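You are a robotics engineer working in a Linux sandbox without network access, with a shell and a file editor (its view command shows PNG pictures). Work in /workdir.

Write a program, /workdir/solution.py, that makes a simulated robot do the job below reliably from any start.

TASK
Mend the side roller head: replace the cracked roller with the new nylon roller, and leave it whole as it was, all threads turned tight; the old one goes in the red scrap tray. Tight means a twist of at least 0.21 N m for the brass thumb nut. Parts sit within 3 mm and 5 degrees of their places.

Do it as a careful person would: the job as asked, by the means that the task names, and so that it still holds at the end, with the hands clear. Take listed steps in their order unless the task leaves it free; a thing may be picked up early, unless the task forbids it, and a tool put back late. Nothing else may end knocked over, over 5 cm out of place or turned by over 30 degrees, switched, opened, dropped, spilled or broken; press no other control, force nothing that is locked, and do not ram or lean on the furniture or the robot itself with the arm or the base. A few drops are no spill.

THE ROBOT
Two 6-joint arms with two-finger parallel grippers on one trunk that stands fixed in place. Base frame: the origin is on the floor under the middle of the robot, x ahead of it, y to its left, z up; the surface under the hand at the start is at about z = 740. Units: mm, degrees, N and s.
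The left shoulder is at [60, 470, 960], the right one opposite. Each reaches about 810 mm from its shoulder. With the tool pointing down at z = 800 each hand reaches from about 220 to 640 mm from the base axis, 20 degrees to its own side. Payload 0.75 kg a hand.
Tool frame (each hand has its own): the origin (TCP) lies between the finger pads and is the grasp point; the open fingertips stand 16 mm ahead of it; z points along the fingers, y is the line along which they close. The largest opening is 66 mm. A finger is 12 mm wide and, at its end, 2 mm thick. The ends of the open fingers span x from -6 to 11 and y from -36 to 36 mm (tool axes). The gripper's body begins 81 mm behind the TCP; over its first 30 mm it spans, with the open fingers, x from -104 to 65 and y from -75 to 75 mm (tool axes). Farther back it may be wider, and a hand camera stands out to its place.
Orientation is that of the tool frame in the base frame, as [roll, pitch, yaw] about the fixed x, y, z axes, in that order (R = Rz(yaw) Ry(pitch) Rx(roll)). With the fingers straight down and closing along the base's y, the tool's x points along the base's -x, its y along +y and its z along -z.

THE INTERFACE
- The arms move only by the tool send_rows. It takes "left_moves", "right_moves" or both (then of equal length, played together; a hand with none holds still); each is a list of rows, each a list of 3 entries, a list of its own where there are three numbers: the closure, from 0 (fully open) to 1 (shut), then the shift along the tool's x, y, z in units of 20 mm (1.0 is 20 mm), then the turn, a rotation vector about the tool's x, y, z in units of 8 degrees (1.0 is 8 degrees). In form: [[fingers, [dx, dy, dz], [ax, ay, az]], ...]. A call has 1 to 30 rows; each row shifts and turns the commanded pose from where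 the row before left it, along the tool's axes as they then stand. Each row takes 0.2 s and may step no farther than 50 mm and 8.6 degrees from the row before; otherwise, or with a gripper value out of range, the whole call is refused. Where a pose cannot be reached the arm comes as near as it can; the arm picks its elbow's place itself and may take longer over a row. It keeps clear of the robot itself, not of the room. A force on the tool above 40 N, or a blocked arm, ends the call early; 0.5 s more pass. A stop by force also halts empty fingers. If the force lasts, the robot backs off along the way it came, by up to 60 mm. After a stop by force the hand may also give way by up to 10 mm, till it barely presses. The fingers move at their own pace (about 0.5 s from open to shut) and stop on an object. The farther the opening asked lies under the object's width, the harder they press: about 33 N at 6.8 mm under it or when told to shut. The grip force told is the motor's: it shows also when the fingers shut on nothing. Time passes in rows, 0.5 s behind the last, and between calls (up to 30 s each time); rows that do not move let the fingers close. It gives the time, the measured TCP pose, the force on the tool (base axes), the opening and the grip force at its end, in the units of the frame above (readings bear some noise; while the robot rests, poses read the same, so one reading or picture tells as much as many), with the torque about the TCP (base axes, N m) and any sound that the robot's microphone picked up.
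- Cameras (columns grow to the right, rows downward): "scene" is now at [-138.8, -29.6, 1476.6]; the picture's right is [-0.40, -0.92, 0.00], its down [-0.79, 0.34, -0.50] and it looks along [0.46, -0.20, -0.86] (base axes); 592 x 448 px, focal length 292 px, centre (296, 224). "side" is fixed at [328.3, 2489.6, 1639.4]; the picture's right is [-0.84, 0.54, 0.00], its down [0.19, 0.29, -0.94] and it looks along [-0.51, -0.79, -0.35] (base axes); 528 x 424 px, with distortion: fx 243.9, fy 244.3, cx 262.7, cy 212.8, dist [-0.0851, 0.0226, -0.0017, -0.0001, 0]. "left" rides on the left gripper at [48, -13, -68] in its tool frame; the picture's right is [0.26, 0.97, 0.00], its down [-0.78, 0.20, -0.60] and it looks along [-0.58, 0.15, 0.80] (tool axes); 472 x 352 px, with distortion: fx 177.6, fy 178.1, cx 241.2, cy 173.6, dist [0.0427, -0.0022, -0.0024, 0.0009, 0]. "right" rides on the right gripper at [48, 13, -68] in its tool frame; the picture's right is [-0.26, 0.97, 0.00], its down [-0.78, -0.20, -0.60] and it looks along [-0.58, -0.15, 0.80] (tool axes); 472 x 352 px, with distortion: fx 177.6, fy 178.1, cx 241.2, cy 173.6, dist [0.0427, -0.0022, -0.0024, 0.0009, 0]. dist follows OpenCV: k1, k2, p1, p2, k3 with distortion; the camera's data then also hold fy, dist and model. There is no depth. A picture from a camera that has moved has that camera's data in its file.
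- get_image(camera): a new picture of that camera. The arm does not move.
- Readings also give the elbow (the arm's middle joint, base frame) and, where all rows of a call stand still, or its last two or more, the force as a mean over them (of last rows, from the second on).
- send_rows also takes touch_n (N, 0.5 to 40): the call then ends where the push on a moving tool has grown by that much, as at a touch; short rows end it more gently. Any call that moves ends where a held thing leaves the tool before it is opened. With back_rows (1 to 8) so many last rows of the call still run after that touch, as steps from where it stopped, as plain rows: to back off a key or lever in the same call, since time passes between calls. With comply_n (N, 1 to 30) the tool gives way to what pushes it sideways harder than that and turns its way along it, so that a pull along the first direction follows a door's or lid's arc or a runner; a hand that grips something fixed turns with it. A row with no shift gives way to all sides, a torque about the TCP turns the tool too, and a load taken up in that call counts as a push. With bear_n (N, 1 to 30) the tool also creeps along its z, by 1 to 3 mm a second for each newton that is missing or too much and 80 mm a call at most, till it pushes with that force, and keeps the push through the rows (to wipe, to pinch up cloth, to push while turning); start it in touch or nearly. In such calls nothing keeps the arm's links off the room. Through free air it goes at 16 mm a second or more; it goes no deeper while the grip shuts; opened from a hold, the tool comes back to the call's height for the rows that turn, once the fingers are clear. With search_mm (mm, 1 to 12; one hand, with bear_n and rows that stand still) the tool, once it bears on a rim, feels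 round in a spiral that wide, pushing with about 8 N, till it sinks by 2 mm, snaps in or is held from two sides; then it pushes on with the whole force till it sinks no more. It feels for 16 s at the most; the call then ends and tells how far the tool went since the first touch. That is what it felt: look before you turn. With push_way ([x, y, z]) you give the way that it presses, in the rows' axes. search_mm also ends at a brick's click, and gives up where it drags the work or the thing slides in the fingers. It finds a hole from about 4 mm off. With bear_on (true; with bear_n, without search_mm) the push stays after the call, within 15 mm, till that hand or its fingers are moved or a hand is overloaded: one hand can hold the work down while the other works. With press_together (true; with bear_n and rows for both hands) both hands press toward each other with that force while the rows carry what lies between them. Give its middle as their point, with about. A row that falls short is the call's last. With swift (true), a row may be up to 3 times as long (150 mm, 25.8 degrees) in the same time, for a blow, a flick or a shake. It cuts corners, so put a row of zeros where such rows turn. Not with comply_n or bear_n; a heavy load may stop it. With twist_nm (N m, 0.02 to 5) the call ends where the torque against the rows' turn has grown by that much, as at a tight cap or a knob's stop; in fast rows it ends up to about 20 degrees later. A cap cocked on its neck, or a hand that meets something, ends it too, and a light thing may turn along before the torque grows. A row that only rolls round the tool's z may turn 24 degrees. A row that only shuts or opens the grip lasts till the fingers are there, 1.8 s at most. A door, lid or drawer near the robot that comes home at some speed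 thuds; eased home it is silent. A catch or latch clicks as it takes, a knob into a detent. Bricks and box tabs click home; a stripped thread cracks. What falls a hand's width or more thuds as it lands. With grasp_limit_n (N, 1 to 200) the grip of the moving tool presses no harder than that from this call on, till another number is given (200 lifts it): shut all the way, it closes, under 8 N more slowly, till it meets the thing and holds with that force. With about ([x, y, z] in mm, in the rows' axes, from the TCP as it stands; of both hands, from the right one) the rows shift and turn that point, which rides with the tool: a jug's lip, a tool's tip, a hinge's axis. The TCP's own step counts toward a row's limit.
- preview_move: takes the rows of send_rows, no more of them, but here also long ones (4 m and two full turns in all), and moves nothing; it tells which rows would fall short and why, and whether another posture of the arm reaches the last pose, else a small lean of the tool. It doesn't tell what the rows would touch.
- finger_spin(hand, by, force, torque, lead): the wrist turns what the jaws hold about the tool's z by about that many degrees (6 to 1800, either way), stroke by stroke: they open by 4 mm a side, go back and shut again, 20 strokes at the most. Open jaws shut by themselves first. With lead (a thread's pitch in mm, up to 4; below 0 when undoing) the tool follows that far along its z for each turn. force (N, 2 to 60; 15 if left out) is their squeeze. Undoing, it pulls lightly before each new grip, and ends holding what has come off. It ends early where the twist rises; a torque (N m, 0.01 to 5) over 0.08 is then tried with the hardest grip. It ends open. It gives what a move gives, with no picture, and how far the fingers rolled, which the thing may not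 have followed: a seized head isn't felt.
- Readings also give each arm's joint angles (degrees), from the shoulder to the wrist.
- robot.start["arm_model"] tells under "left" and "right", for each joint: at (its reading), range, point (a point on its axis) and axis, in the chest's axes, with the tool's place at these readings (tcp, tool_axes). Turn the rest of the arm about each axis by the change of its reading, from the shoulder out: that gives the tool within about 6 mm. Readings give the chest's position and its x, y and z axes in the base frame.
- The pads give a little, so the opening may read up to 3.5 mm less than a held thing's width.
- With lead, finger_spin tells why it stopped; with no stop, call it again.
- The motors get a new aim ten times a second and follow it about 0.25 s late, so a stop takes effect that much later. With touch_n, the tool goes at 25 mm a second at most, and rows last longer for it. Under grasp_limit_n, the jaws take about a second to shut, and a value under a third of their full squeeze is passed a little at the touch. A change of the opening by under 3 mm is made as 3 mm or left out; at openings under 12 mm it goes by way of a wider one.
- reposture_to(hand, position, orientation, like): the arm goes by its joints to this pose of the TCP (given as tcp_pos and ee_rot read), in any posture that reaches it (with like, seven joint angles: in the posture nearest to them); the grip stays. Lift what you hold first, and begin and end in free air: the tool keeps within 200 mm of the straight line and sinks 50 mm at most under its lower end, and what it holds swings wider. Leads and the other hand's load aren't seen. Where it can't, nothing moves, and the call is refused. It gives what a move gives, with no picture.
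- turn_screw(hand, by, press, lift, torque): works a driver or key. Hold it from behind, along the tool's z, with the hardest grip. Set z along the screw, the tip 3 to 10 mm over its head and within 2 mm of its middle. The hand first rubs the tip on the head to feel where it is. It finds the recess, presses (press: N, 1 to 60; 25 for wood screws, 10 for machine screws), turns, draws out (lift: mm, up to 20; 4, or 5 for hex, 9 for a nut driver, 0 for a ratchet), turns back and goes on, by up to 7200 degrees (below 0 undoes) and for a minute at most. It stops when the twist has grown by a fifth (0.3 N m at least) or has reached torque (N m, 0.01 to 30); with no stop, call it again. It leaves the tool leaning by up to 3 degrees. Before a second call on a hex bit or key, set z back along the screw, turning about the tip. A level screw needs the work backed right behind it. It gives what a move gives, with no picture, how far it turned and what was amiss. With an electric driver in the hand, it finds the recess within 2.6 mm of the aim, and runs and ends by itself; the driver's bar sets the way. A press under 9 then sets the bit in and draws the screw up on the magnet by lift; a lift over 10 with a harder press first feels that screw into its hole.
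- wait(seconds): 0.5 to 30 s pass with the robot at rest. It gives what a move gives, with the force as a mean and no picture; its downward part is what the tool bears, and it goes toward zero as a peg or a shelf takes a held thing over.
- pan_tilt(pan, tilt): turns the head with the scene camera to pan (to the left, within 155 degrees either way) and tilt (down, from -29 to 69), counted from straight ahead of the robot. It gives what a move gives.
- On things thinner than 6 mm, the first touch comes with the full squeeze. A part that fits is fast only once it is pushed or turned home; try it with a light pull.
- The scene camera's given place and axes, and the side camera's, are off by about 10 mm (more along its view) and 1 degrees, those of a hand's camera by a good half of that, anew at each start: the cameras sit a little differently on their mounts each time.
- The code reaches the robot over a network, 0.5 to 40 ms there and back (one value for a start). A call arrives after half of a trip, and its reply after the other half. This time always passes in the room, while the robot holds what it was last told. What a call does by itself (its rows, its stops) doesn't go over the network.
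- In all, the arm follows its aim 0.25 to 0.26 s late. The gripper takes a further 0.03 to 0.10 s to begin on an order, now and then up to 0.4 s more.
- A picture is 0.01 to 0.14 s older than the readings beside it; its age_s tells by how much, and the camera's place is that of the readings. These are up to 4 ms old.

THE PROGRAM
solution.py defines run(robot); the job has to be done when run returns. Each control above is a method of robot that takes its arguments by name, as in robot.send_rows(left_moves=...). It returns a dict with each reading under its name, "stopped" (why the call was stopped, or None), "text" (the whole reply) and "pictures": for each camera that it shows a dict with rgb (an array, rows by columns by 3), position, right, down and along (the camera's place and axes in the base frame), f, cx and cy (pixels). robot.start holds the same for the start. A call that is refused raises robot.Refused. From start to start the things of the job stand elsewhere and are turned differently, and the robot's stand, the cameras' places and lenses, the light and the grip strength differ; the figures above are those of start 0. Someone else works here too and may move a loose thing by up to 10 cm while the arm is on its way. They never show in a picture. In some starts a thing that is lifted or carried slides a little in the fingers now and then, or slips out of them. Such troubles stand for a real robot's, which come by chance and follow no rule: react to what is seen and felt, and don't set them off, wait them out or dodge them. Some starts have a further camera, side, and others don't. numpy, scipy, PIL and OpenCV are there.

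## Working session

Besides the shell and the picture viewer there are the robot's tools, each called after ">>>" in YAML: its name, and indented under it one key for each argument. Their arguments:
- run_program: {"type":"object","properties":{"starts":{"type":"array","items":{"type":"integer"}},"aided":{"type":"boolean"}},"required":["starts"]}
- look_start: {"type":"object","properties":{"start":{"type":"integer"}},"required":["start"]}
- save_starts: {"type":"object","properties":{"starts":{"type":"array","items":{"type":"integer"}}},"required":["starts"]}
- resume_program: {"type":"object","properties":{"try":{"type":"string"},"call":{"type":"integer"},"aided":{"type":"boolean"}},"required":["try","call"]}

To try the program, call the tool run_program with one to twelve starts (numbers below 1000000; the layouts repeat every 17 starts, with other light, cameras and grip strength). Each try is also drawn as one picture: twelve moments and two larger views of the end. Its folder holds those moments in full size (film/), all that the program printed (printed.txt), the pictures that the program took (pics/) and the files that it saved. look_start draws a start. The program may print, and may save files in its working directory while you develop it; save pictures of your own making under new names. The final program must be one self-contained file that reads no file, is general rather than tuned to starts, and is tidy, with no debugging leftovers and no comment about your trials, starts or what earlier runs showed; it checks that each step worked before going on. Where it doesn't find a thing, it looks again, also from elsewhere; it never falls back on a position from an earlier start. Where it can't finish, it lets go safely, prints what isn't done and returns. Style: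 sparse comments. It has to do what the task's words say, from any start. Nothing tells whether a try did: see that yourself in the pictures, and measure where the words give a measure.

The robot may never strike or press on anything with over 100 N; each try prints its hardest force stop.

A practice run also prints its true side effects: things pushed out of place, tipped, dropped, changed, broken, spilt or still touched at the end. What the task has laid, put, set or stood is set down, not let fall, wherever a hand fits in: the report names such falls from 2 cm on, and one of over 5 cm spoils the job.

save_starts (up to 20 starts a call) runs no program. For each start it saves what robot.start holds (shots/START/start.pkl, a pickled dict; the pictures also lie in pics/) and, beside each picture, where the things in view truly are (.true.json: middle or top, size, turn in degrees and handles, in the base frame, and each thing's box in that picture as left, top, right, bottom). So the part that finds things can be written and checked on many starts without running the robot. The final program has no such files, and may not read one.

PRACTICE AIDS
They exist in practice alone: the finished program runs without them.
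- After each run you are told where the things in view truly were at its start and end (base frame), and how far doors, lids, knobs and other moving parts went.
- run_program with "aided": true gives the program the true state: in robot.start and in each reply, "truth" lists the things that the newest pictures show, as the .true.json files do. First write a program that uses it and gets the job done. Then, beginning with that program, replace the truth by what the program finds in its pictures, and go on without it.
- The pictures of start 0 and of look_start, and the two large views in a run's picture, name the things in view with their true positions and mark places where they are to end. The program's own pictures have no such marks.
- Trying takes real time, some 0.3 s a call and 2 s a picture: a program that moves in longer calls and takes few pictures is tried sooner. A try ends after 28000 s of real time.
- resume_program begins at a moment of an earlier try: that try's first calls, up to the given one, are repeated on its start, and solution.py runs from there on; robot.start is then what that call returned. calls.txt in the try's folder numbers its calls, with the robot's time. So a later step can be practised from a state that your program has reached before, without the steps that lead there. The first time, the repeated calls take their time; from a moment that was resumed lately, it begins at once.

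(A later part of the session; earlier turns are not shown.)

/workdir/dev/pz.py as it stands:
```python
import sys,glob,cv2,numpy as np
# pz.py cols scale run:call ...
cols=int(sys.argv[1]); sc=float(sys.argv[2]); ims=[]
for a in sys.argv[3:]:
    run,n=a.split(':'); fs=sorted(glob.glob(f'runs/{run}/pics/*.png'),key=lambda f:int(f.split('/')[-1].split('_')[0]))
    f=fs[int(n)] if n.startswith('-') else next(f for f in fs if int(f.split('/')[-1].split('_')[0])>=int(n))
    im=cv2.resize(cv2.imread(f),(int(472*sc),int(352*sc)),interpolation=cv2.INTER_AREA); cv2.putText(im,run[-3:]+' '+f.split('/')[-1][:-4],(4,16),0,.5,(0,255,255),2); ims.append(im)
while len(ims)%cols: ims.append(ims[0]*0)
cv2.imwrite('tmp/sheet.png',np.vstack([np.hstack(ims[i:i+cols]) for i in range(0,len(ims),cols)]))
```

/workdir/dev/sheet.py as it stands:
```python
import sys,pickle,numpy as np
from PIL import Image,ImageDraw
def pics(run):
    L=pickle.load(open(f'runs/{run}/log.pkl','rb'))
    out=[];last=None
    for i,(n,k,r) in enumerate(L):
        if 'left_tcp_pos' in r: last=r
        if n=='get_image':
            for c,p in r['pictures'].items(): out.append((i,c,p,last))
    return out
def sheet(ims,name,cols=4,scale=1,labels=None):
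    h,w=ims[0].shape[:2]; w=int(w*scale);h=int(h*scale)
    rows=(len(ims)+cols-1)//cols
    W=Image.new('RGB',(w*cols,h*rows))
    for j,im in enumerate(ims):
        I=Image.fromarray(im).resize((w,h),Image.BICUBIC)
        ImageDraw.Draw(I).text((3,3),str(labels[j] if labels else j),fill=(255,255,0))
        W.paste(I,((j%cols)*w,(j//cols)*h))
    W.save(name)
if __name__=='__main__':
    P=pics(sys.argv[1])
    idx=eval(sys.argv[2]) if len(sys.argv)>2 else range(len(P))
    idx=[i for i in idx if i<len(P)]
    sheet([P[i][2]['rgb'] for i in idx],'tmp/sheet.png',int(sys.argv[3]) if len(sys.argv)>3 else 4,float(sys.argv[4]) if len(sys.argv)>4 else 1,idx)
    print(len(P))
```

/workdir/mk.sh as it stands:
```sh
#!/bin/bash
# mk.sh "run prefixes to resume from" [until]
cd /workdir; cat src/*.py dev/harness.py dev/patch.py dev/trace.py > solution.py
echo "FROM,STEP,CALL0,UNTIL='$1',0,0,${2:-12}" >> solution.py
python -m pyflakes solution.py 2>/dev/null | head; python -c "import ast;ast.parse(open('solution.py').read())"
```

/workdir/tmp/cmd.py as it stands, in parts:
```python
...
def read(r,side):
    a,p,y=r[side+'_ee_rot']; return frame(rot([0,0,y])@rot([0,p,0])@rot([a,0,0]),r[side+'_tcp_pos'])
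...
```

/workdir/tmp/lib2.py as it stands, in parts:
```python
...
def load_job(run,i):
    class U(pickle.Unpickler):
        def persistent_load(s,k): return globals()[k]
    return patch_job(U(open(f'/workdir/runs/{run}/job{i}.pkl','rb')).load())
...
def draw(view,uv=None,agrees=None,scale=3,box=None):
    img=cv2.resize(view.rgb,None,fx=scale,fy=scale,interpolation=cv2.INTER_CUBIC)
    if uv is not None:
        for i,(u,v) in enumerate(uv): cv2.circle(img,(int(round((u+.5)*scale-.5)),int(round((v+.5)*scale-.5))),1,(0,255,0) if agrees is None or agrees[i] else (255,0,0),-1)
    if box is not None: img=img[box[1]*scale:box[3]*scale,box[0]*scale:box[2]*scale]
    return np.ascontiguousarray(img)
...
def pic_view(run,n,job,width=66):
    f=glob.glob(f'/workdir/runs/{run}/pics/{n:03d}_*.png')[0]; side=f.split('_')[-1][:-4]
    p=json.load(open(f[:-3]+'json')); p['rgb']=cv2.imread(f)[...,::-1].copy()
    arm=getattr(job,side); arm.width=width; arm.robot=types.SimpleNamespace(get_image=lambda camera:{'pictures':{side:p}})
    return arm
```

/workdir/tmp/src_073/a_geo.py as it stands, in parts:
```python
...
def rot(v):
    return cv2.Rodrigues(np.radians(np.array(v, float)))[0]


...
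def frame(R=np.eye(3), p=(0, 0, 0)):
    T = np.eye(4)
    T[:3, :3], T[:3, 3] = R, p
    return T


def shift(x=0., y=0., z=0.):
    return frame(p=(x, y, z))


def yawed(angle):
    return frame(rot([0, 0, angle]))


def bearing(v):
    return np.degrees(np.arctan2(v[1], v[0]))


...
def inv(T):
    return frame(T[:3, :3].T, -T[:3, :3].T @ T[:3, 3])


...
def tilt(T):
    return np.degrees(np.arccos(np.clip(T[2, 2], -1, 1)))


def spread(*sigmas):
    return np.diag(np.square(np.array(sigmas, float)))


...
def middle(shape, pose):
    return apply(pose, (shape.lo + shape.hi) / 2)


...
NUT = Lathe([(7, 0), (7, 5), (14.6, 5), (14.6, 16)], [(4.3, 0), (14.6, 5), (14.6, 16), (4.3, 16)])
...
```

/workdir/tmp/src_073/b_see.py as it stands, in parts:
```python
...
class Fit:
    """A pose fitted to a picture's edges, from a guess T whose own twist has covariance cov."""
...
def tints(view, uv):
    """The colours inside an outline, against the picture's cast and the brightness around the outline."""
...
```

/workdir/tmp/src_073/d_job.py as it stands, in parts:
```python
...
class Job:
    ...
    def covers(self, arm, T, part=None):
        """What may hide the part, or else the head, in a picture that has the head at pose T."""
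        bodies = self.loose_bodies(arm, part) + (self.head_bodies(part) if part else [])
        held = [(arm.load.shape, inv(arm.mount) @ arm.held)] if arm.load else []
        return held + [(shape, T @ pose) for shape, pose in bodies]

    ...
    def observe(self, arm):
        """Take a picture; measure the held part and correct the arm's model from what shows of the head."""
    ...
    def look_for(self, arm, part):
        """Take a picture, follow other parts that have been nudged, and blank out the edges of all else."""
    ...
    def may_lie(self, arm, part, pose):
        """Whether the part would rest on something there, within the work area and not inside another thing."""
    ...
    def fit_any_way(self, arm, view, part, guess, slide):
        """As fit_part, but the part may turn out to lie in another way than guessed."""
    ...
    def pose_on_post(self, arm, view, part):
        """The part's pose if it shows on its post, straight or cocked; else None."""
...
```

View /workdir/tmp/sheet.png

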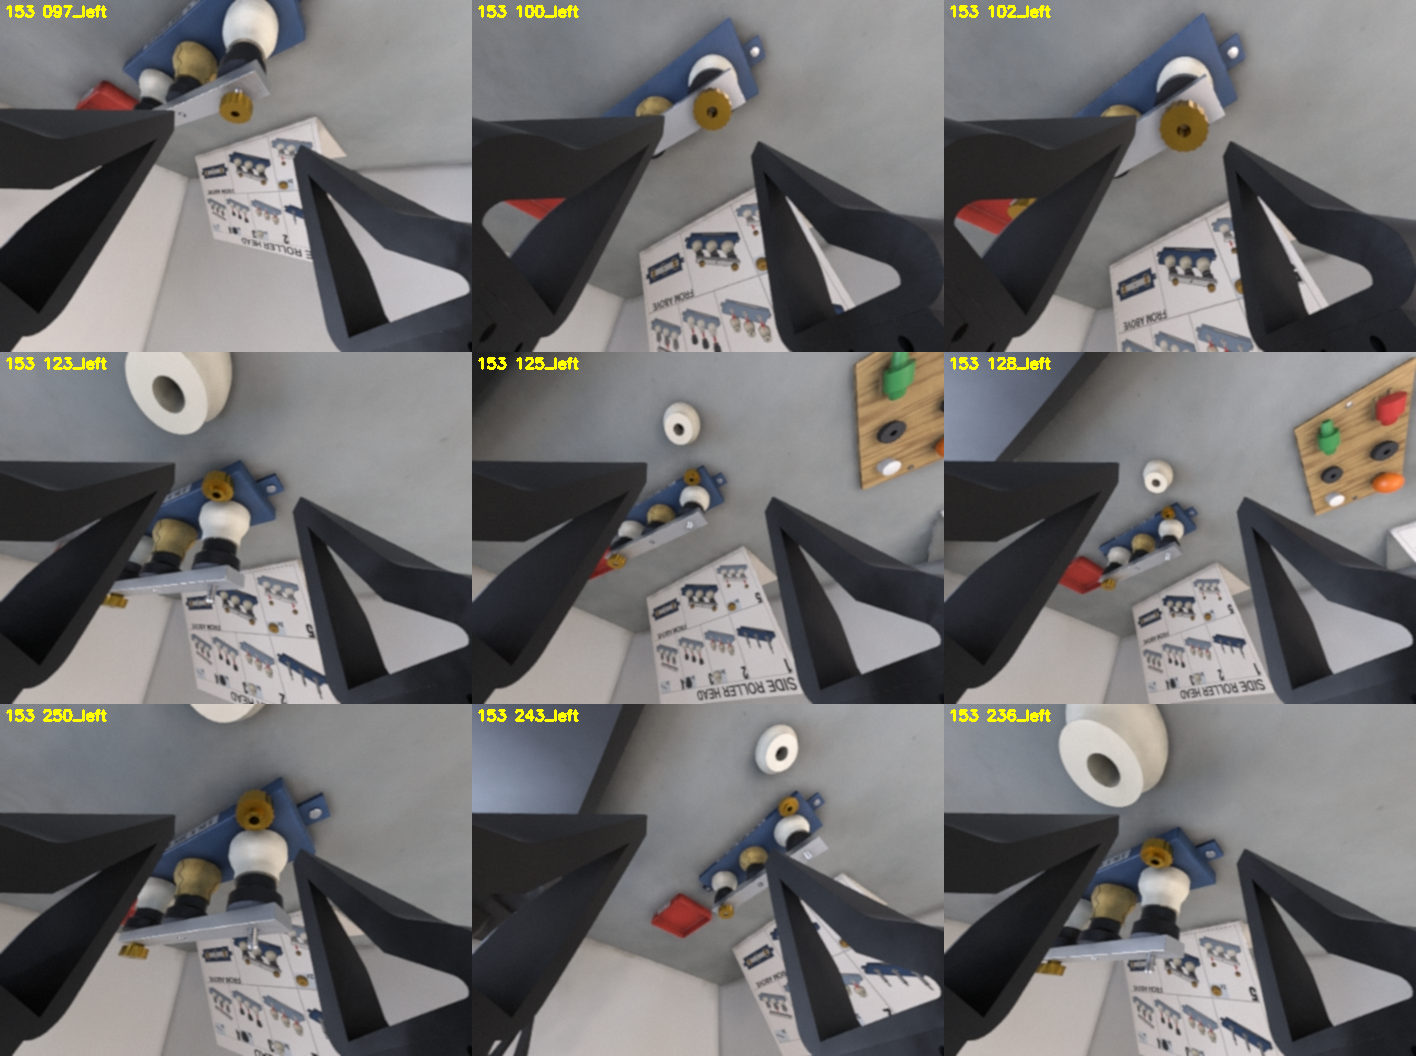

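```bash
cd /workdir && ls runs/073_start150/pics | grep png | sort -n | tr '\n' ' ' | cut -c1-1500; echo; cat tmp/lib2.py; cat dev/patch.py; cat dev/trace.py; cat dev/ed.py; cat dev/t.sh
```

```text
000_left.png 000_right.png 000_scene.png 000_side.png 003_left.png 006_left.png 011_right.png 013_right.png 015_right.png 018_right.png 020_right.png 024_left.png 027_left.png 031_right.png 033_right.png 036_right.png 041_left.png 047_left.png 050_left.png 059_right.png 065_left.png 067_left.png 111_left.png 113_left.png 116_left.png 119_left.png 122_left.png 124_left.png 128_right.png 132_left.png 135_left.png 138_right.png 141_right.png 144_right.png 147_right.png 155_left.png 157_left.png 160_left.png 162_left.png 164_left.png 167_left.png 169_left.png 171_left.png 175_right.png 178_left.png 181_left.png 183_left.png 186_right.png 189_right.png 191_right.png 194_right.png 201_left.png 203_left.png 206_left.png 212_left.png 215_left.png 217_left.png 236_left.png 244_right.png 246_right.png 273_right.png 280_right.png 282_right.png 292_right.png 294_right.png 301_right.png 303_right.png 312_right.png 314_right.png 320_right.png 323_right.png 325_right.png 335_right.png 337_right.png 344_right.png 346_right.png 349_right.png 354_right.png 356_right.png 358_right.png 373_right.png 375_right.png 378_right.png 383_right.png 390_right.png 392_right.png 394_right.png 397_right.png 403_right.png 405_right.png 407_right.png 417_right.png 419_right.png 422_right.png 427_right.png 429_right.png 431_right.png 444_right.png 446_right.png 449_right.png 454_right.png 456_right.png 458_right.png 472_right.png 474_right.png 510_right.png 513_left.png 516_left.png 521_left.png 523_left.png 5

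import sys,pickle,types,time,glob,copy
exec(''.join(open(f).read() for f in sorted(glob.glob('/workdir/src/*.py'))))
np.set_printoptions(precision=2,suppress=True,linewidth=200)
sys.path.insert(0,'/workdir/dev')
from sheet import sheet
def load_job(run,i):
    class U(pickle.Unpickler):
        def persistent_load(s,k): return globals()[k]
    return patch_job(U(open(f'/workdir/runs/{run}/job{i}.pkl','rb')).load())
_L={}
exec(open('/workdir/dev/patch.py').read())
def log(run):
    if run not in _L: _L[run]=pickle.load(open(f'/workdir/runs/{run}/log.pkl','rb'))
    return _L[run]
def view_at(run,n,job):
    L=log(run); name,k,r=L[n]; assert name=='get_image'
    arm=getattr(job,k['camera']); arm.note(next(L[j][2] for j in range(n,-1,-1) if 'left_tcp_pos' in L[j][2]))
    arm.robot=types.SimpleNamespace(get_image=lambda camera:r)
    return arm,arm.look()
def draw(view,uv=None,agrees=None,scale=3,box=None):
    img=cv2.resize(view.rgb,None,fx=scale,fy=scale,interpolation=cv2.INTER_CUBIC)
    if uv is not None:
        for i,(u,v) in enumerate(uv): cv2.circle(img,(int(round((u+.5)*scale-.5)),int(round((v+.5)*scale-.5))),1,(0,255,0) if agrees is None or agrees[i] else (255,0,0),-1)
    if box is not None: img=img[box[1]*scale:box[3]*scale,box[0]*scale:box[2]*scale]
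    return np.ascontiguousarray(img)
import json
def pic_view(run,n,job,width=66):
    f=glob.glob(f'/workdir/runs/{run}/pics/{n:03d}_*.png')[0]; side=f.split('_')[-1][:-4]
    p=json.load(open(f[:-3]+'json')); p['rgb']=cv2.imread(f)[...,::-1].copy()
    arm=getattr(job,side); arm.width=width; arm.robot=types.SimpleNamespace(get_image=lambda camera:{'pictures':{side:p}})
    return arm
def patch_job(job):
    for p in job.parts + job.nylons + job.steels + job.nuts + [job.bar] + ([job.new] if hasattr(job, 'new') else []):
        ref = thumb_nut('', 85) if p.shape is NUT else tie_bar() if p.shape is BAR else steel_roller(0) if p.shape is STEEL else nylon_roller(0)
        for k in ('belt', 'sides', 'opening', 'tips', 'width'): setattr(p, k, getattr(ref, k))
        p.__dict__.setdefault('misses', [])
    for p in job.steels: p.looks = dark
    job.bar.__class__ = Bar
    for a in job.arms: a.__dict__.setdefault('pinch', a.width); a.__dict__.setdefault('tried', []); a.__dict__.setdefault('taken_at', a.pose())
    if hasattr(job, 'new') and job.new not in job.parts: job.parts.append(job.new)
    return job


# ================= development tracing =================
import os, functools
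DEPTH=[0]; FITS=[]
def short(x):
    if isinstance(x,Arm): return x.side[0].upper()
    if isinstance(x,Part): return x.name
    if callable(x): return x.__name__
    if isinstance(x,View): return 'view'+('' if getattr(x,'anchored',0) else '(free)')
    if isinstance(x,np.ndarray) and x.shape==(4,4): return str(np.round(x[:3,3],1))
    if isinstance(x,np.ndarray): return 'array'
    if isinstance(x,(float,np.floating)): return f'{x:.2f}'
    if isinstance(x,(tuple,list)): return '('+' '.join(short(y) for y in x[:3])+')'
    return str(x)
def state(arm):
    P=arm.pose(); s=f'tcp{P[:3,3].round(1)} w{arm.width}'
    if arm.load:
        Q=P@arm.held; s+=f' load{Q[:3,3].round(1)} tilt{rotvec(Q[:3,:3]@upright(Q)[:3,:3].T)[:2].round(1)}'+(f' yaw{bearing(Q[:,0]):.2f}' if arm.load.shape is BAR else '')
    return s+f" F{arm.reply[arm.side+'_ft_force']} tw{arm.twist_felt():.2f}"
def truth_of(part,arm):
    t=ROBOT.truth or []; t=t if isinstance(t,list) else t['things']
    key='brass' if part.shape is NUT else 'bar' if part.shape is BAR else 'steel' if part.shape is STEEL else 'crack' if 'crack' in part.name else 'nylon'
    c=[(apply(inv(arm.head),a['centre']),a.get('tilt',0)) for a in t if key in a['name'] and 'centre' in a]
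    return ' '.join(f'{p.round()}t{k:.0f}' for p,k in c if abs(p[0])>12 or k>5 or abs(abs(p[1])-85)>12)
def traced(cls,name,post=None):
    f=getattr(cls,name)
    def g(self,*a,**k):
        DEPTH[0]+=1
        try: r=f(self,*a,**k)
        except Exception as e:
            say(' '*DEPTH[0]+name,*map(short,a),'RAISED',type(e).__name__,e); raise
        finally: DEPTH[0]-=1
        arm=self if isinstance(self,Arm) else next((x for x in a if isinstance(x,Arm)),None)
        say(' '*DEPTH[0]+name,*map(short,a),'->',short(r),*([post(self,a,r)] if post else [state(arm)] if arm else []))
        return r
    setattr(cls,name,g)
_fit=Fit.__init__
def fit_init(self,view,T,cov,bodies,*a,**k):
    _fit(self,view,T,cov,bodies,*a,**k); self.n=len(bodies); view.__dict__.setdefault('fits',[]).append(self)
Fit.__init__=fit_init
def show(view):
    F=[f for f in view.__dict__.get('fits',[]) if f.uv is not None]; G=[f for f in F if f.quality>.5] or F[-1:]
    view.__dict__.setdefault('no',ROBOT.n)
    dump(view,f'v{view.no:03d}',np.vstack([f.uv for f in G]) if G else None,np.concatenate([f.agrees for f in G]) if G else None)
    new=F[view.__dict__.get('told',0):]; view.told=len(F)
    return ' | '.join(f"{'head' if f.n>1 else 'part'} q{f.quality:.2f} n{f.count} x{f.x.round(1)}" for f in sorted(new,key=lambda f:-f.quality)[:3])
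LAST=[None]
traced(Job,'observe',lambda j,a,r:LAST.__setitem__(0,r) or show(r))
traced(Job,'spot',lambda j,a,r:short(a[1].pose)+f' tilt{tilt(a[1].pose):.0f} TRUE '+truth_of(a[1],a[0])+' '+show(LAST[0]))
traced(Job,'sightings',lambda j,a,r:' '.join(f'tilt{tilt(p):.0f}' for p in r[:3])+' TRUE '+truth_of(a[1],a[0])+' '+show(LAST[0]))
for n in 'any_hold any_grip'.split(): traced(Job,n,lambda j,a,r:'')
traced(Job,'pose_on_post',lambda j,a,r:('' if r is None else f'tilt{tilt(r):.1f} ')+show(a[1]))
traced(Job,'find_tray',lambda j,a,r:short(j.tray))
traced(Job,'calibrate',lambda j,a,r:untwist(inv(a[0].given)@a[0].mount))
traced(Job,'find_head',lambda j,a,r:str(untwist(a[0].head))+str(a[0].errors[:6]))
for n in 'find_cracked make_handy pick_up free_hand shove close_in clasp draw_off lower set_down slip_on unscrew screw_down let_go reach_for'.split(): traced(Job,n)
traced(Arm,'glide')
for n in 'stroke tighten'.split(): traced(Strokes,n,lambda s,a,r:state(s.arm))
traced(Job,'colours_around',lambda j,a,r:f'n{len(r)} red{red(*r.T).mean():.2f}')
_rows=Arm.rows
def rows_(self,rows,**k):
    try: return _rows(self,rows,**k)
    finally:
        r=self.reply; e={a:b for a,b in r.items() if a not in ROBOT.start and a!='truth' and 'mean' not in a and 'allow' not in a and 'so far' not in a}
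        e={a:b for a,b in e.items() if not(a.startswith('stopped in') and ('touch_n' in k or 'twist_nm' in k) and 'grew' in b)}
        if e: say('      NOTE',str(e)[:330],state(self) if 'search_mm' in k else '')
Arm.rows=rows_
def save(job,i):
    arms=job.arms
    for a in arms: a.robot=None
    job.robot=None
    import copyreg
    names={id(v):k for k,v in globals().items() if isinstance(v,(Box,Lathe)) or callable(v) and k in('golden','yellowed','grey','white','dark')}
    class P(pickle.Pickler):
        def persistent_id(s,o):
            if isinstance(o,type) and o.__name__ in('Job','Arm','Part','Bar'): return o.__name__
            return names.get(id(o))
    P(open(f'job{i}.pkl','wb')).dump(job)
    for a in arms: a.robot=ROBOT
    job.robot=ROBOT; say(f'===== checkpoint {i} call {CALL0+ROBOT.n}')
def restore(path,note=True):
    class U(pickle.Unpickler):
        def persistent_load(s,k): return globals()[k]
    job=U(open('/workdir/runs/'+path,'rb')).load(); job.robot=ROBOT
    for a in job.arms*note: a.robot=ROBOT; a.note(ROBOT.start)
    return patch_job(job)
def loud(job,step,i):
    def f(*parts):
        try: step(*parts)
        except Failed as e:
            say('FAILED TRY:',e); save(job,f'{i}_{CALL0+ROBOT.n}'); raise
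    return f
def _fix102(job): job.active=job.right; job.steel.pose=shift(-256,-64)@lying(STEEL,77); job.right.closure=0.
def _fix111(job): job.active=job.right; job.bar.pose=shift(-100,-150)@yawed(90); job.bar.on_head=False; job.right.closure=0.
def _fix106(job):
    arm=job.active=job.right; arm.closure=1.; arm.take_on(job.steel,inv(job.steel.grasp(5))); job.nuts[0].pose=shift(-125,-120)
BORROW={662:('042_start102/job8.pkl',8,_fix102),331:('042_start106/job5.pkl',5,_fix106),306:('042_start111/job4.pkl',4,_fix111)}
def pick_checkpoint(robot):
    """Sets FROM, STEP, CALL0; gives the job and whether it resumes in the middle of a step."""
    import glob,re
    global FROM,STEP,CALL0
    best=[]; st=robot.start
    far=lambda r:sum(np.abs(np.array(r[s+'_tcp_pos'])-st[s+'_tcp_pos']).sum() for s in('left','right'))
    dirs=sum([glob.glob('/workdir/runs/'+a+'*') for a in FROM.split()],[])
    for d in dirs:
        for t,i,c in re.findall(r't=(\d+).*checkpoint (\S+) call (\d+)',open(d+'/out.txt').read()):
            if abs(float(t)-st['time_s'])<6:
                j=restore(os.path.basename(d)+f'/job{i}.pkl',False)
                best.append((round(sum(np.abs(np.array(a.reply[a.side+'_tcp_pos'])-st[a.side+'_tcp_pos']).sum() for a in j.arms)),-int(i.split('_')[0]),i,os.path.basename(d),int(c)))
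    if best and min(best)[0]<15:
        e,_,i,FROM,CALL0=min(best); STEP=-_; say('resuming',FROM,i,CALL0,e)
        return restore(f'{FROM}/job{i}.pkl'),'_' in i
    if BORROW.get(round(st['time_s'])):
        path,STEP,fix=BORROW[round(st['time_s'])]; job=restore(path); fix(job); say('borrowing',path); return job,True
    for d in dirs:
        out=open(d+'/out.txt').read()
        for n,t in re.findall(r'\[(\d+) t=(\d+).*left the tool',out):
            if abs(float(t)-st['time_s'])<1.5:
                L=pickle.load(open(d+'/log.pkl','rb')); n=int(n)
                if far(L[n][2])>6: continue
                STEP=max(int(i) for i,c in re.findall(r'checkpoint (\d+) call (\d+)',out) if int(c)<n); FROM=os.path.basename(d); CALL0=n
                job=restore(f'{FROM}/job{STEP}.pkl'); side=next(k for k in L[n][1] if k.endswith('_moves'))[:-6]
                arm=job.active=getattr(job,side); arm.closure=L[n][1][side+'_moves'][-1][0]; part=job.steps()[STEP-1][2]
                if 'stroke' not in next((l for l in out.splitlines() if l.startswith(f'[{n} ') and 'RAISED' in l),'stroke'):
                    arm.load,arm.held,part.on_head=part,inv(part.grasp(tilt(arm.pose()@pointing(0)))),False
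                say('resuming at a slip',FROM,STEP,n,part.name,state(arm)); return job,True
    raise RuntimeError('no checkpoint')
def body(robot):
    job,broken=pick_checkpoint(robot) if FROM and robot.start['time_s']>0 else (Job(robot),False)
    if STEP==0: save(job,0); job.attempt(loud(job,job.survey,0))
    for i,(name,step,part) in enumerate(job.steps(),1):
        if i<STEP or i>=UNTIL: continue
        if broken:
            def step(*parts,real=step,first=[1]):
                if first: first.pop(); raise Failed('resumed')
                real(*parts)
        else: save(job,i)
        say('=====',name); job.attempt(loud(job,step,i),part); broken=False
    save(job,UNTIL)
    if UNTIL>=12: job.attempt(job.withdraw); say('ALL DONE')
def run(robot): wrap(robot,body)
def sub(path, old, new):
    s=open(path).read(); assert s.count(old)==1, (path, old[:60], s.count(old)); open(path,'w').write(s.replace(old,new))
def between(path, a, b, new):
    s=open(path).read(); i=s.index(a); j=s.index(b,i); open(path,'w').write(s[:i]+new+s[j:])
G='/workdir/src/a_geo.py'; S='/workdir/src/b_see.py'; A='/workdir/src/c_arm.py'; J='/workdir/src/d_job.py'; T='/workdir/dev/trace.py'
#!/bin/bash
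# t.sh run from to [width]: trace lines between two calls
awk -v a=$2 -v b=$3 '/^\[/{n=substr($1,2)+0} n>=a&&n<=b' runs/$1/out.txt | sed -E "s/ r=[0-9]+\]/]/; s/the force on the tool changed by as much as was asked[^}]*/touch/; s/; the commanded pose[^}]*//; s/ +/ /g; s/\[ /[/g; s/ \]/]/g" | cut -c1-${4:-200}
```

```bash
cd /workdir && R=073_start150; python dev/pz.py 4 .8 $R:95 $R:100 $R:105 $R:110 $R:150 $R:170 $R:185 $R:195 $R:205 $R:215 $R:225 $R:235
```

```text
(no output)
```

View /workdir/tmp/sheet.png

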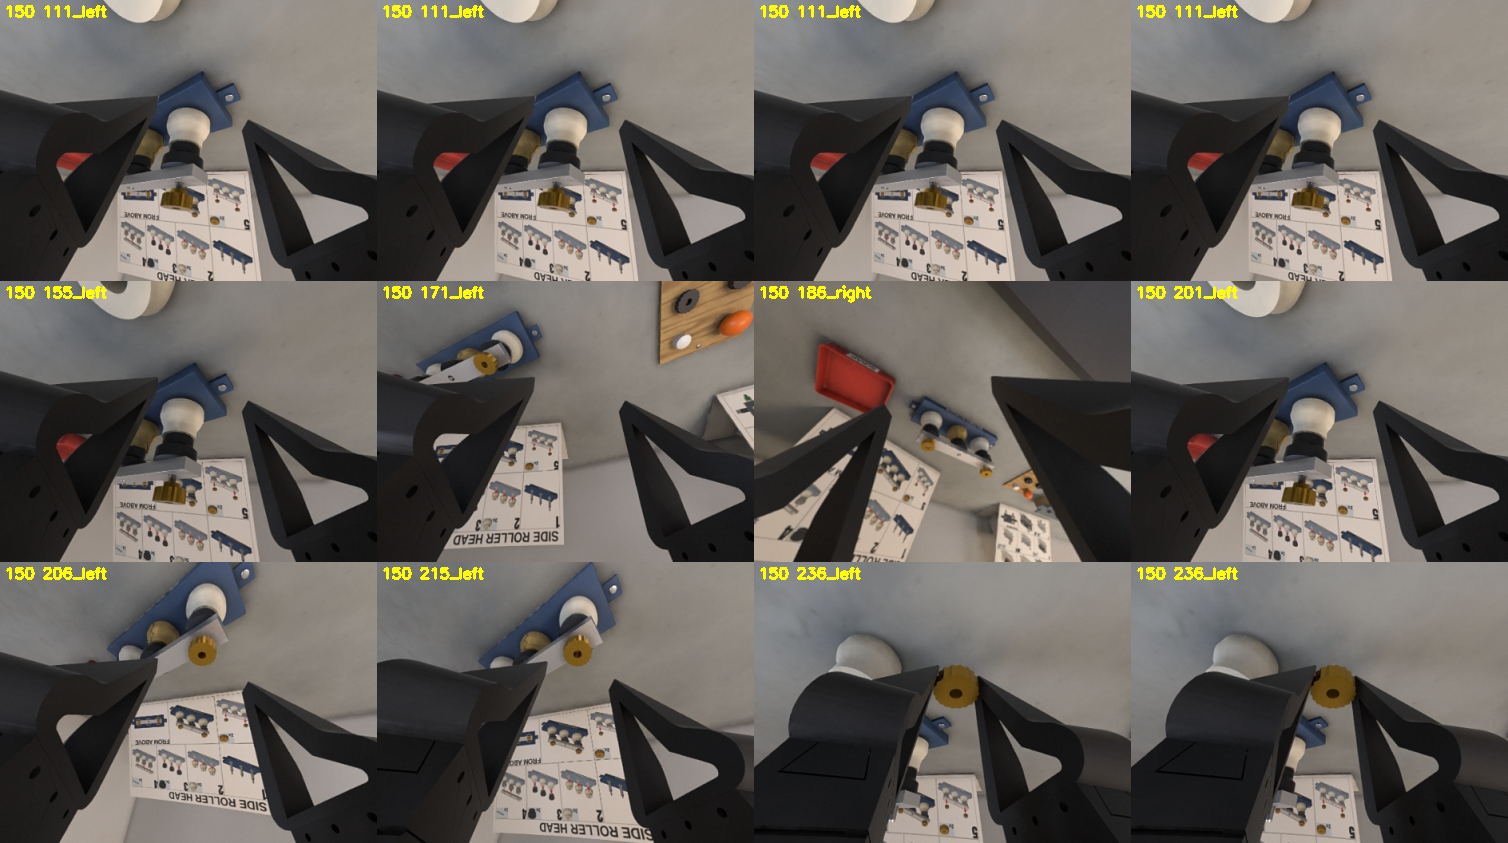

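```bash
cd /workdir && ./mk.sh "" 3
```

```text
(no output)
```

>>> run_program:
  starts: [150,153]
  aided: true

```text
start 150: the program ran to its end; ended at 182 s after 87 calls; force stops 0; side effects: none; picture: runs/074_start150/film.png
truly, at the start (base frame, mm): nylon roller middle [450.0, 15.0, 784.0], turned -90.0 degrees; steel roller middle [450.0, 15.0, 818.0], turned -90.0 degrees; nylon roller middle [333.0, 153.0, 760.0], turned -20.0 degrees; steel roller middle [450.0, -70.0, 818.0], turned -90.0 degrees; nylon roller middle [450.0, -155.0, 784.0], turned -90.0 degrees; steel roller middle [450.0, -155.0, 818.0], turned -90.0 degrees; tie bar middle [450.0, -70.0, 839.0], turned -90.0 degrees; brass thumb nut middle [450.0, 15.0, 853.0], turned -90.0 degrees; brass thumb nut middle [450.0, -155.0, 853.0], turned -90.0 degrees; cracked roller middle [450.0, -70.0, 784.0], turned -90.0 degrees; former scrap top [465.0, -345.0, 744.0], turned -90.0 degrees; red scrap tray middle [465.0, -345.0, 755.0], turned -90.0 degrees; hose spigot middle [433.0, 336.0, 765.0], turned -90.0 degrees; black thumb nut middle [510.0, 336.0, 756.0], turned 90.0 degrees; roller leaflet middle [724.0, -206.0, 873.0], turned -105.0 degrees; drain plug middle [443.0, 408.0, 765.0], turned -90.0 degrees
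truly, at the end (base frame, mm): nylon roller middle [450.0, 15.0, 784.0], turned -90.0 degrees; steel roller middle [450.0, 15.0, 818.0], turned -90.0 degrees; nylon roller middle [328.0, 65.0, 760.0], turned -53.0 degrees; nylon roller middle [450.0, -155.0, 784.0], turned -90.0 degrees; steel roller middle [450.0, -155.0, 818.0], turned -90.0 degrees; tie bar middle [450.0, -70.0, 839.0], turned -90.0 degrees; brass thumb nut middle [357.0, 148.0, 748.0], turned -167.0 degrees; brass thumb nut middle [450.0, -155.0, 853.0], turned -90.0 degrees; cracked roller middle [450.0, -70.0, 784.0], turned -90.0 degrees; former scrap top [465.0, -345.0, 744.0], turned -90.0 degrees; black thumb nut middle [510.0, 336.0, 756.0], turned 90.0 degrees; black thumb nut middle [510.0, 408.0, 756.0], turned 90.0 degrees; red scrap tray middle [465.0, -345.0, 755.0], turned -90.0 degrees

start 153: the program ran to its end; ended at 147 s after 70 calls; force stops 0; side effects: none; picture: runs/074_start153/film.png
truly, at the start (base frame, mm): nylon roller middle [450.0, 65.0, 784.0], turned -90.0 degrees; steel roller middle [450.0, 65.0, 818.0], turned -90.0 degrees; nylon roller middle [344.0, 52.0, 760.0], turned 110.0 degrees; nylon roller middle [450.0, -105.0, 784.0], turned -90.0 degrees; steel roller middle [450.0, -105.0, 818.0], turned -90.0 degrees; tie bar middle [450.0, -20.0, 839.0], turned -90.0 degrees; brass thumb nut middle [450.0, 65.0, 853.0], turned -90.0 degrees; brass thumb nut middle [450.0, -105.0, 853.0], turned -90.0 degrees; cracked roller middle [450.0, -20.0, 784.0], turned -90.0 degrees; former scrap top [465.0, -295.0, 744.0], turned -90.0 degrees; hose spigot middle [433.0, 386.0, 765.0], turned -90.0 degrees; red scrap tray middle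 [465.0, -295.0, 755.0], turned -90.0 degrees
truly, at the end (base frame, mm): nylon roller middle [450.0, 65.0, 784.0], turned -90.0 degrees; steel roller middle [450.0, 65.0, 818.0], turned -90.0 degrees; nylon roller middle [344.0, 52.0, 760.0], turned 110.0 degrees; steel roller middle [450.0, -20.0, 818.0], turned -90.0 degrees; nylon roller middle [450.0, -105.0, 784.0], turned -90.0 degrees; steel roller middle [450.0, -105.0, 818.0], turned -90.0 degrees; tie bar middle [450.0, -20.0, 839.0], turned -90.0 degrees; brass thumb nut middle [341.0, 179.0, 748.0], turned 145.0 degrees; brass thumb nut middle [450.0, -105.0, 853.0], turned -90.0 degrees; cracked roller middle [450.0, -20.0, 784.0], turned -90.0 degrees; former scrap top [465.0, -295.0, 744.0], turned -90.0 degrees; red scrap tray middle [465.0, -295.0, 755.0], turned -90.0 degrees; float ball middle [573.0, 458.0, 769.0], turned 90.0 degrees
```

```bash
cd /workdir && sed -n 80,100p runs/073_start150/calls.txt | tr '\n' ';'; ls runs/074_start150/*.pkl runs/074_start153/*.pkl; head -5 runs/073_start150/calls.txt; grep -n "checkpoint" runs/074_start15*/out.txt
```

```text
80 171.4 s send_rows;81 172.6 s send_rows;82 174.7 s send_rows;83 175.9 s send_rows;84 177.0 s send_rows;85 177.9 s send_rows;86 179.0 s send_rows;87 181.3 s send_rows;88 181.3 s get_image;89 185.1 s send_rows;90 185.1 s get_image;91 208.3 s send_rows;92 208.3 s get_image;93 227.7 s send_rows;94 227.7 s get_image;95 251.4 s send_rows;96 251.4 s get_image;97 256.3 s send_rows;98 256.3 s get_image;99 281.9 s send_rows;100 285.6 s send_rows;runs/074_start150/job0.pkl
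runs/074_start150/job1.pkl
runs/074_start150/job2.pkl
runs/074_start150/job3.pkl
runs/074_start150/log.pkl
runs/074_start153/job0.pkl
runs/074_start153/job1.pkl
runs/074_start153/job2.pkl
runs/074_start153/job3.pkl
runs/074_start153/log.pkl
1 2.8 s send_rows
2 3.9 s send_rows
3 3.9 s get_image
4 5.3 s send_rows
5 5.3 s get_image
runs/074_start150/out.txt:1:[0 t=0 r=0] ===== checkpoint 0 call 0
runs/074_start150/out.txt:11:[22 t=27 r=19] ===== checkpoint 1 call 22
runs/074_start150/out.txt:34:[47 t=93 r=78] ===== checkpoint 2 call 47
runs/074_start150/out.txt:54:[87 t=182 r=146] ===== checkpoint 3 call 87
runs/074_start153/out.txt:1:[0 t=0 r=0] ===== checkpoint 0 call 0
runs/074_start153/out.txt:11:[22 t=27 r=19] ===== checkpoint 1 call 22
runs/074_start153/out.txt:20:[29 t=56 r=51] ===== checkpoint 2 call 29
runs/074_start153/out.txt:40:[70 t=146 r=123] ===== checkpoint 3 call 70
```

```bash
cd /workdir && cat > tmp/p150.py <<'E'
exec(open('/workdir/tmp/lib2.py').read())
job=load_job('074_start150',3); nut=job.nuts[1]; nut.on_head=False; nut.pose=shift(0,85,0)
ims=[]
for n in (111,113,155,157,201,203):
    arm=pic_view('073_start150',n,job); view=job.observe(arm); view=job.observe(arm)
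    straight=[shift(z=z)@nut.seat for z in np.arange(0,nut.rim-nut.seat[2,3],6)]
    cov=spread(.7,.7,3,1,1,.01)
    fits=[Fit(view,view.T@g,cov,[(NUT,shift())],job.covers(arm,view.T,nut)) for g in straight]
    print(n,view.anchored,[(round(f.quality,2),(inv(view.T)@f.T)[:3,3].round(1)) for f in fits],job.pose_on_post(arm,view,nut) is not None)
    f=max(fits,key=lambda f:f.quality); c=f.uv.mean(0).astype(int)
    ims.append(draw(view,f.uv,f.agrees,4,(c[0]-55,c[1]-45,c[0]+55,c[1]+45)))
cv2.imwrite('tmp/sheet.png',np.vstack([np.hstack(ims[:3]),np.hstack(ims[3:])])[...,::-1])
E
python tmp/p150.py
```

```text
111 True [(np.float64(0.29), array([ -0. ,  85. , 106.2])), (np.float64(0.75), array([  0. ,  85.2, 112.8])), (np.float64(0.8), array([ -0. ,  85.3, 112.8]))] True
113 True [(np.float64(0.47), array([ -0.1,  85.2, 102.5])), (np.float64(0.95), array([  0.3,  85.3, 111.9])), (np.float64(0.95), array([  0.1,  85.5, 112.6]))] True
155 True [(np.float64(0.24), array([ -0.1,  84.9, 105.6])), (np.float64(0.64), array([  0. ,  85.1, 112.7])), (np.float64(0.67), array([ -0.1,  85.1, 112.8]))] True
157 True [(np.float64(0.98), array([  0.5,  85.1, 111.3])), (np.float64(0.97), array([  0.3,  85.3, 111.9])), (np.float64(0.95), array([  0. ,  85.6, 112.6]))] True
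201 True [(np.float64(0.24), array([ -0. ,  85. , 105.8])), (np.float64(0.65), array([ -0.1,  85.1, 112.8])), (np.float64(0.64), array([ -0.2,  84.7, 117.8]))] True
203 True [(np.float64(0.48), array([ -0.1,  85.1, 102.8])), (np.float64(0.91), array([  0.3,  85.3, 112. ])), (np.float64(0.91), array([  0.1,  85.5, 112.7]))] True
```

View /workdir/tmp/sheet.png

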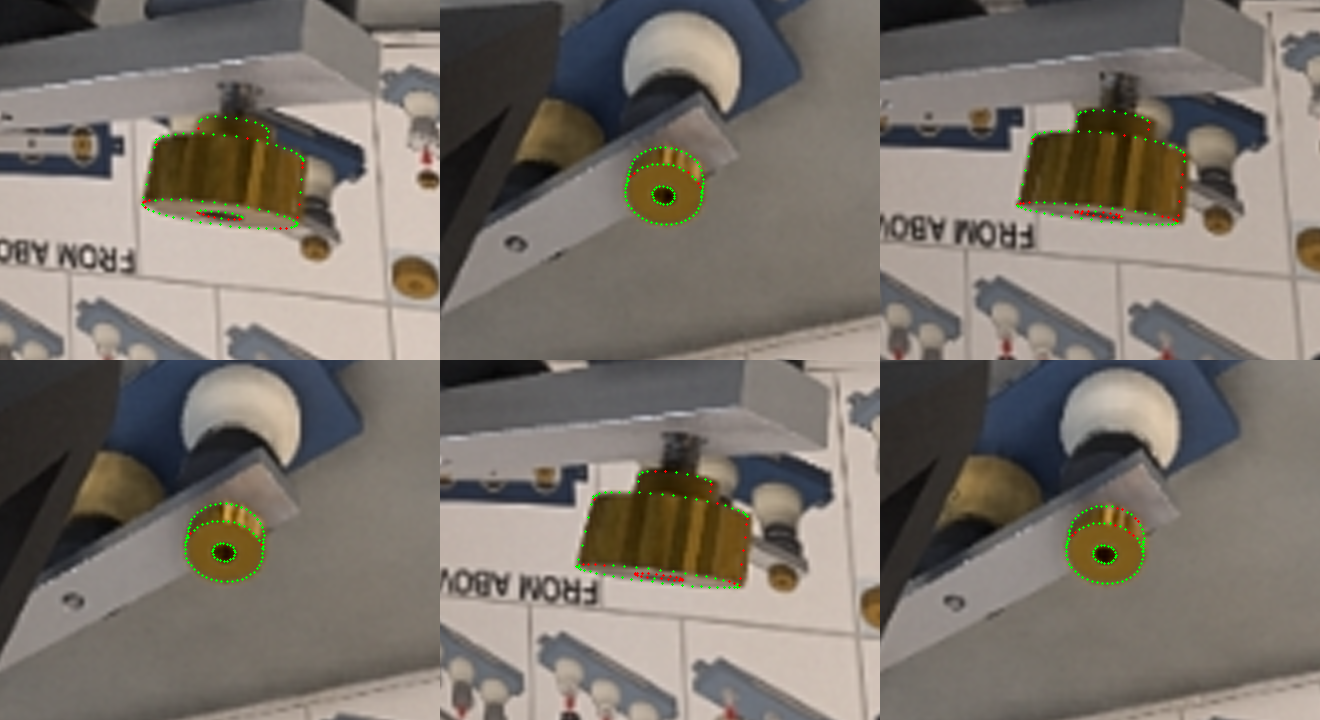

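```bash
cd /workdir && cat > tmp/p153.py <<'E'
exec(open('/workdir/tmp/lib2.py').read())
job=load_job('074_start153',3); nut=job.nuts[1]; nut.on_head=False; nut.pose=shift(-39,105,0); job.new.pose=shift(-114,136,0)
ims=[]
rng=np.random.default_rng(0)
for n in (123,236,250,247,125,243):
    arm=pic_view('073_start153',n,job); view=job.observe(arm); view=job.look_for(arm,nut)
    cov=spread(3,3,3,10,10,.01); covers=job.covers(arm,view.T,nut)
    fits=[]
    for t in range(0,181,20):
        for yaw in range(0,360,45) if 0<t<180 else (0,):
            g=shift(-39,105,26)@yawed(yaw)@frame(rot([0,t,0]))@shift(z=-8)
            fits.append(Fit(view,view.T@g,cov,[(NUT,shift())],covers))
    fits=[f for f in fits if f.quality>0]
    fits.sort(key=lambda f:-f.evidence)
    print(n,view.anchored)
    for f in fits[:3]:
        P=inv(view.T)@f.T; print('   ',round(f.quality,2),round(f.evidence),f.count,middle(NUT,P).round(1),round(tilt(P)),round(bearing(P[:,2])),'looks',nut.looks(*tints(view,f.uv).T).mean().round(2),'may',job.may_lie(arm,nut,P))
    g=shift(-39,105,16)
    e,P=job.fit_any_way(arm,view,nut,g,18); print('   any_way',round(e),middle(NUT,P).round(1),round(tilt(P)))
    f=fits[0]; c=f.uv.mean(0).astype(int)
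    ims.append(draw(view,f.uv,f.agrees,4,(c[0]-55,c[1]-45,c[0]+55,c[1]+45)))
cv2.imwrite('tmp/sheet.png',np.vstack([np.hstack(ims[:3]),np.hstack(ims[3:])])[...,::-1])
E
python tmp/p153.py
```

```text
123 True
    0.78 854 59 [-39.2 105.7  26.4] 178 -101 looks 1.0 may True
    0.77 797 57 [-39.5 105.9  26.6] 176 -110 looks 1.0 may True
    0.67 663 55 [-39.3 105.1  25.4] 172 -152 looks 1.0 may True
   any_way 865 [-39.7 106.2  27. ] 180
236 True
    0.78 756 54 [-38.9 105.1  25.4] 176 -160 looks 1.0 may True
    0.75 755 55 [-39.4 105.4  25.6] 174 -149 looks 1.0 may True
    0.75 736 55 [-39.1 105.6  26. ] 178 -103 looks 1.0 may True
   any_way 695 [-39.2 105.7  26.1] 180
250 True
    0.53 774 104 [-39.2 105.3  24.8] 49 -34 looks 1.0 may True
    0.62 740 78 [-40.4 106.1  27.4] 172 -10 looks 1.0 may True
    0.61 736 80 [-40.3 106.   27.4] 174 13 looks 1.0 may True
   any_way 783 [-40.2 106.1  27.8] 180
247 True
    0.98 1994 66 [-38.3 105.6  25.5] 8 -143 looks 1.0 may True
    0.92 1906 66 [-38.3 105.1  27.6] 166 -9 looks 1.0 may True
    0.94 1865 63 [-37.4 105.   26.8] 15 173 looks 1.0 may True
   any_way 1657 [-38.9 105.1  24.4] 0
125 True
    0.8 604 45 [-40.  106.4  24.7] 20 -33 looks 1.0 may True
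    0.66 528 58 [-38.5 105.2  25.2] 168 157 looks 0.95 may True
    0.68 516 53 [-38.8 105.5  25.4] 176 -32 looks 0.97 may True
   any_way 700 [-41.4 105.7  25.4] 26
243 True
    0.82 1066 49 [-40.9 105.8  25.1] 19 -36 looks 1.0 may True
    0.84 1029 45 [-40.9 104.6  25.3] 18 0 looks 1.0 may True
    0.88 987 41 [-40.5 104.1  25.6] 17 39 looks 1.0 may True
   any_way 1011 [-41.9 104.9  25.8] 26Traceback (most recent call last):
  File "/workdir/tmp/p153.py", line 22, in <module>
    cv2.imwrite('tmp/sheet.png',np.vstack([np.hstack(ims[:3]),np.hstack(ims[3:])])[...,::-1])
                                                              ~~~~~~~~~^^^^^^^^^
    return _nx.concatenate(arrs, 1, dtype=dtype, casting=casting)
           ~~~~~~~~~~~~~~~^^^^^^^^^^^^^^^^^^^^^^^^^^^^^^^^^^^^^^^
ValueError: all the input array dimensions except for the concatenation axis must match exactly, but along dimension 0, the array at index 0 has size 0 and the array at index 1 has size 360
```

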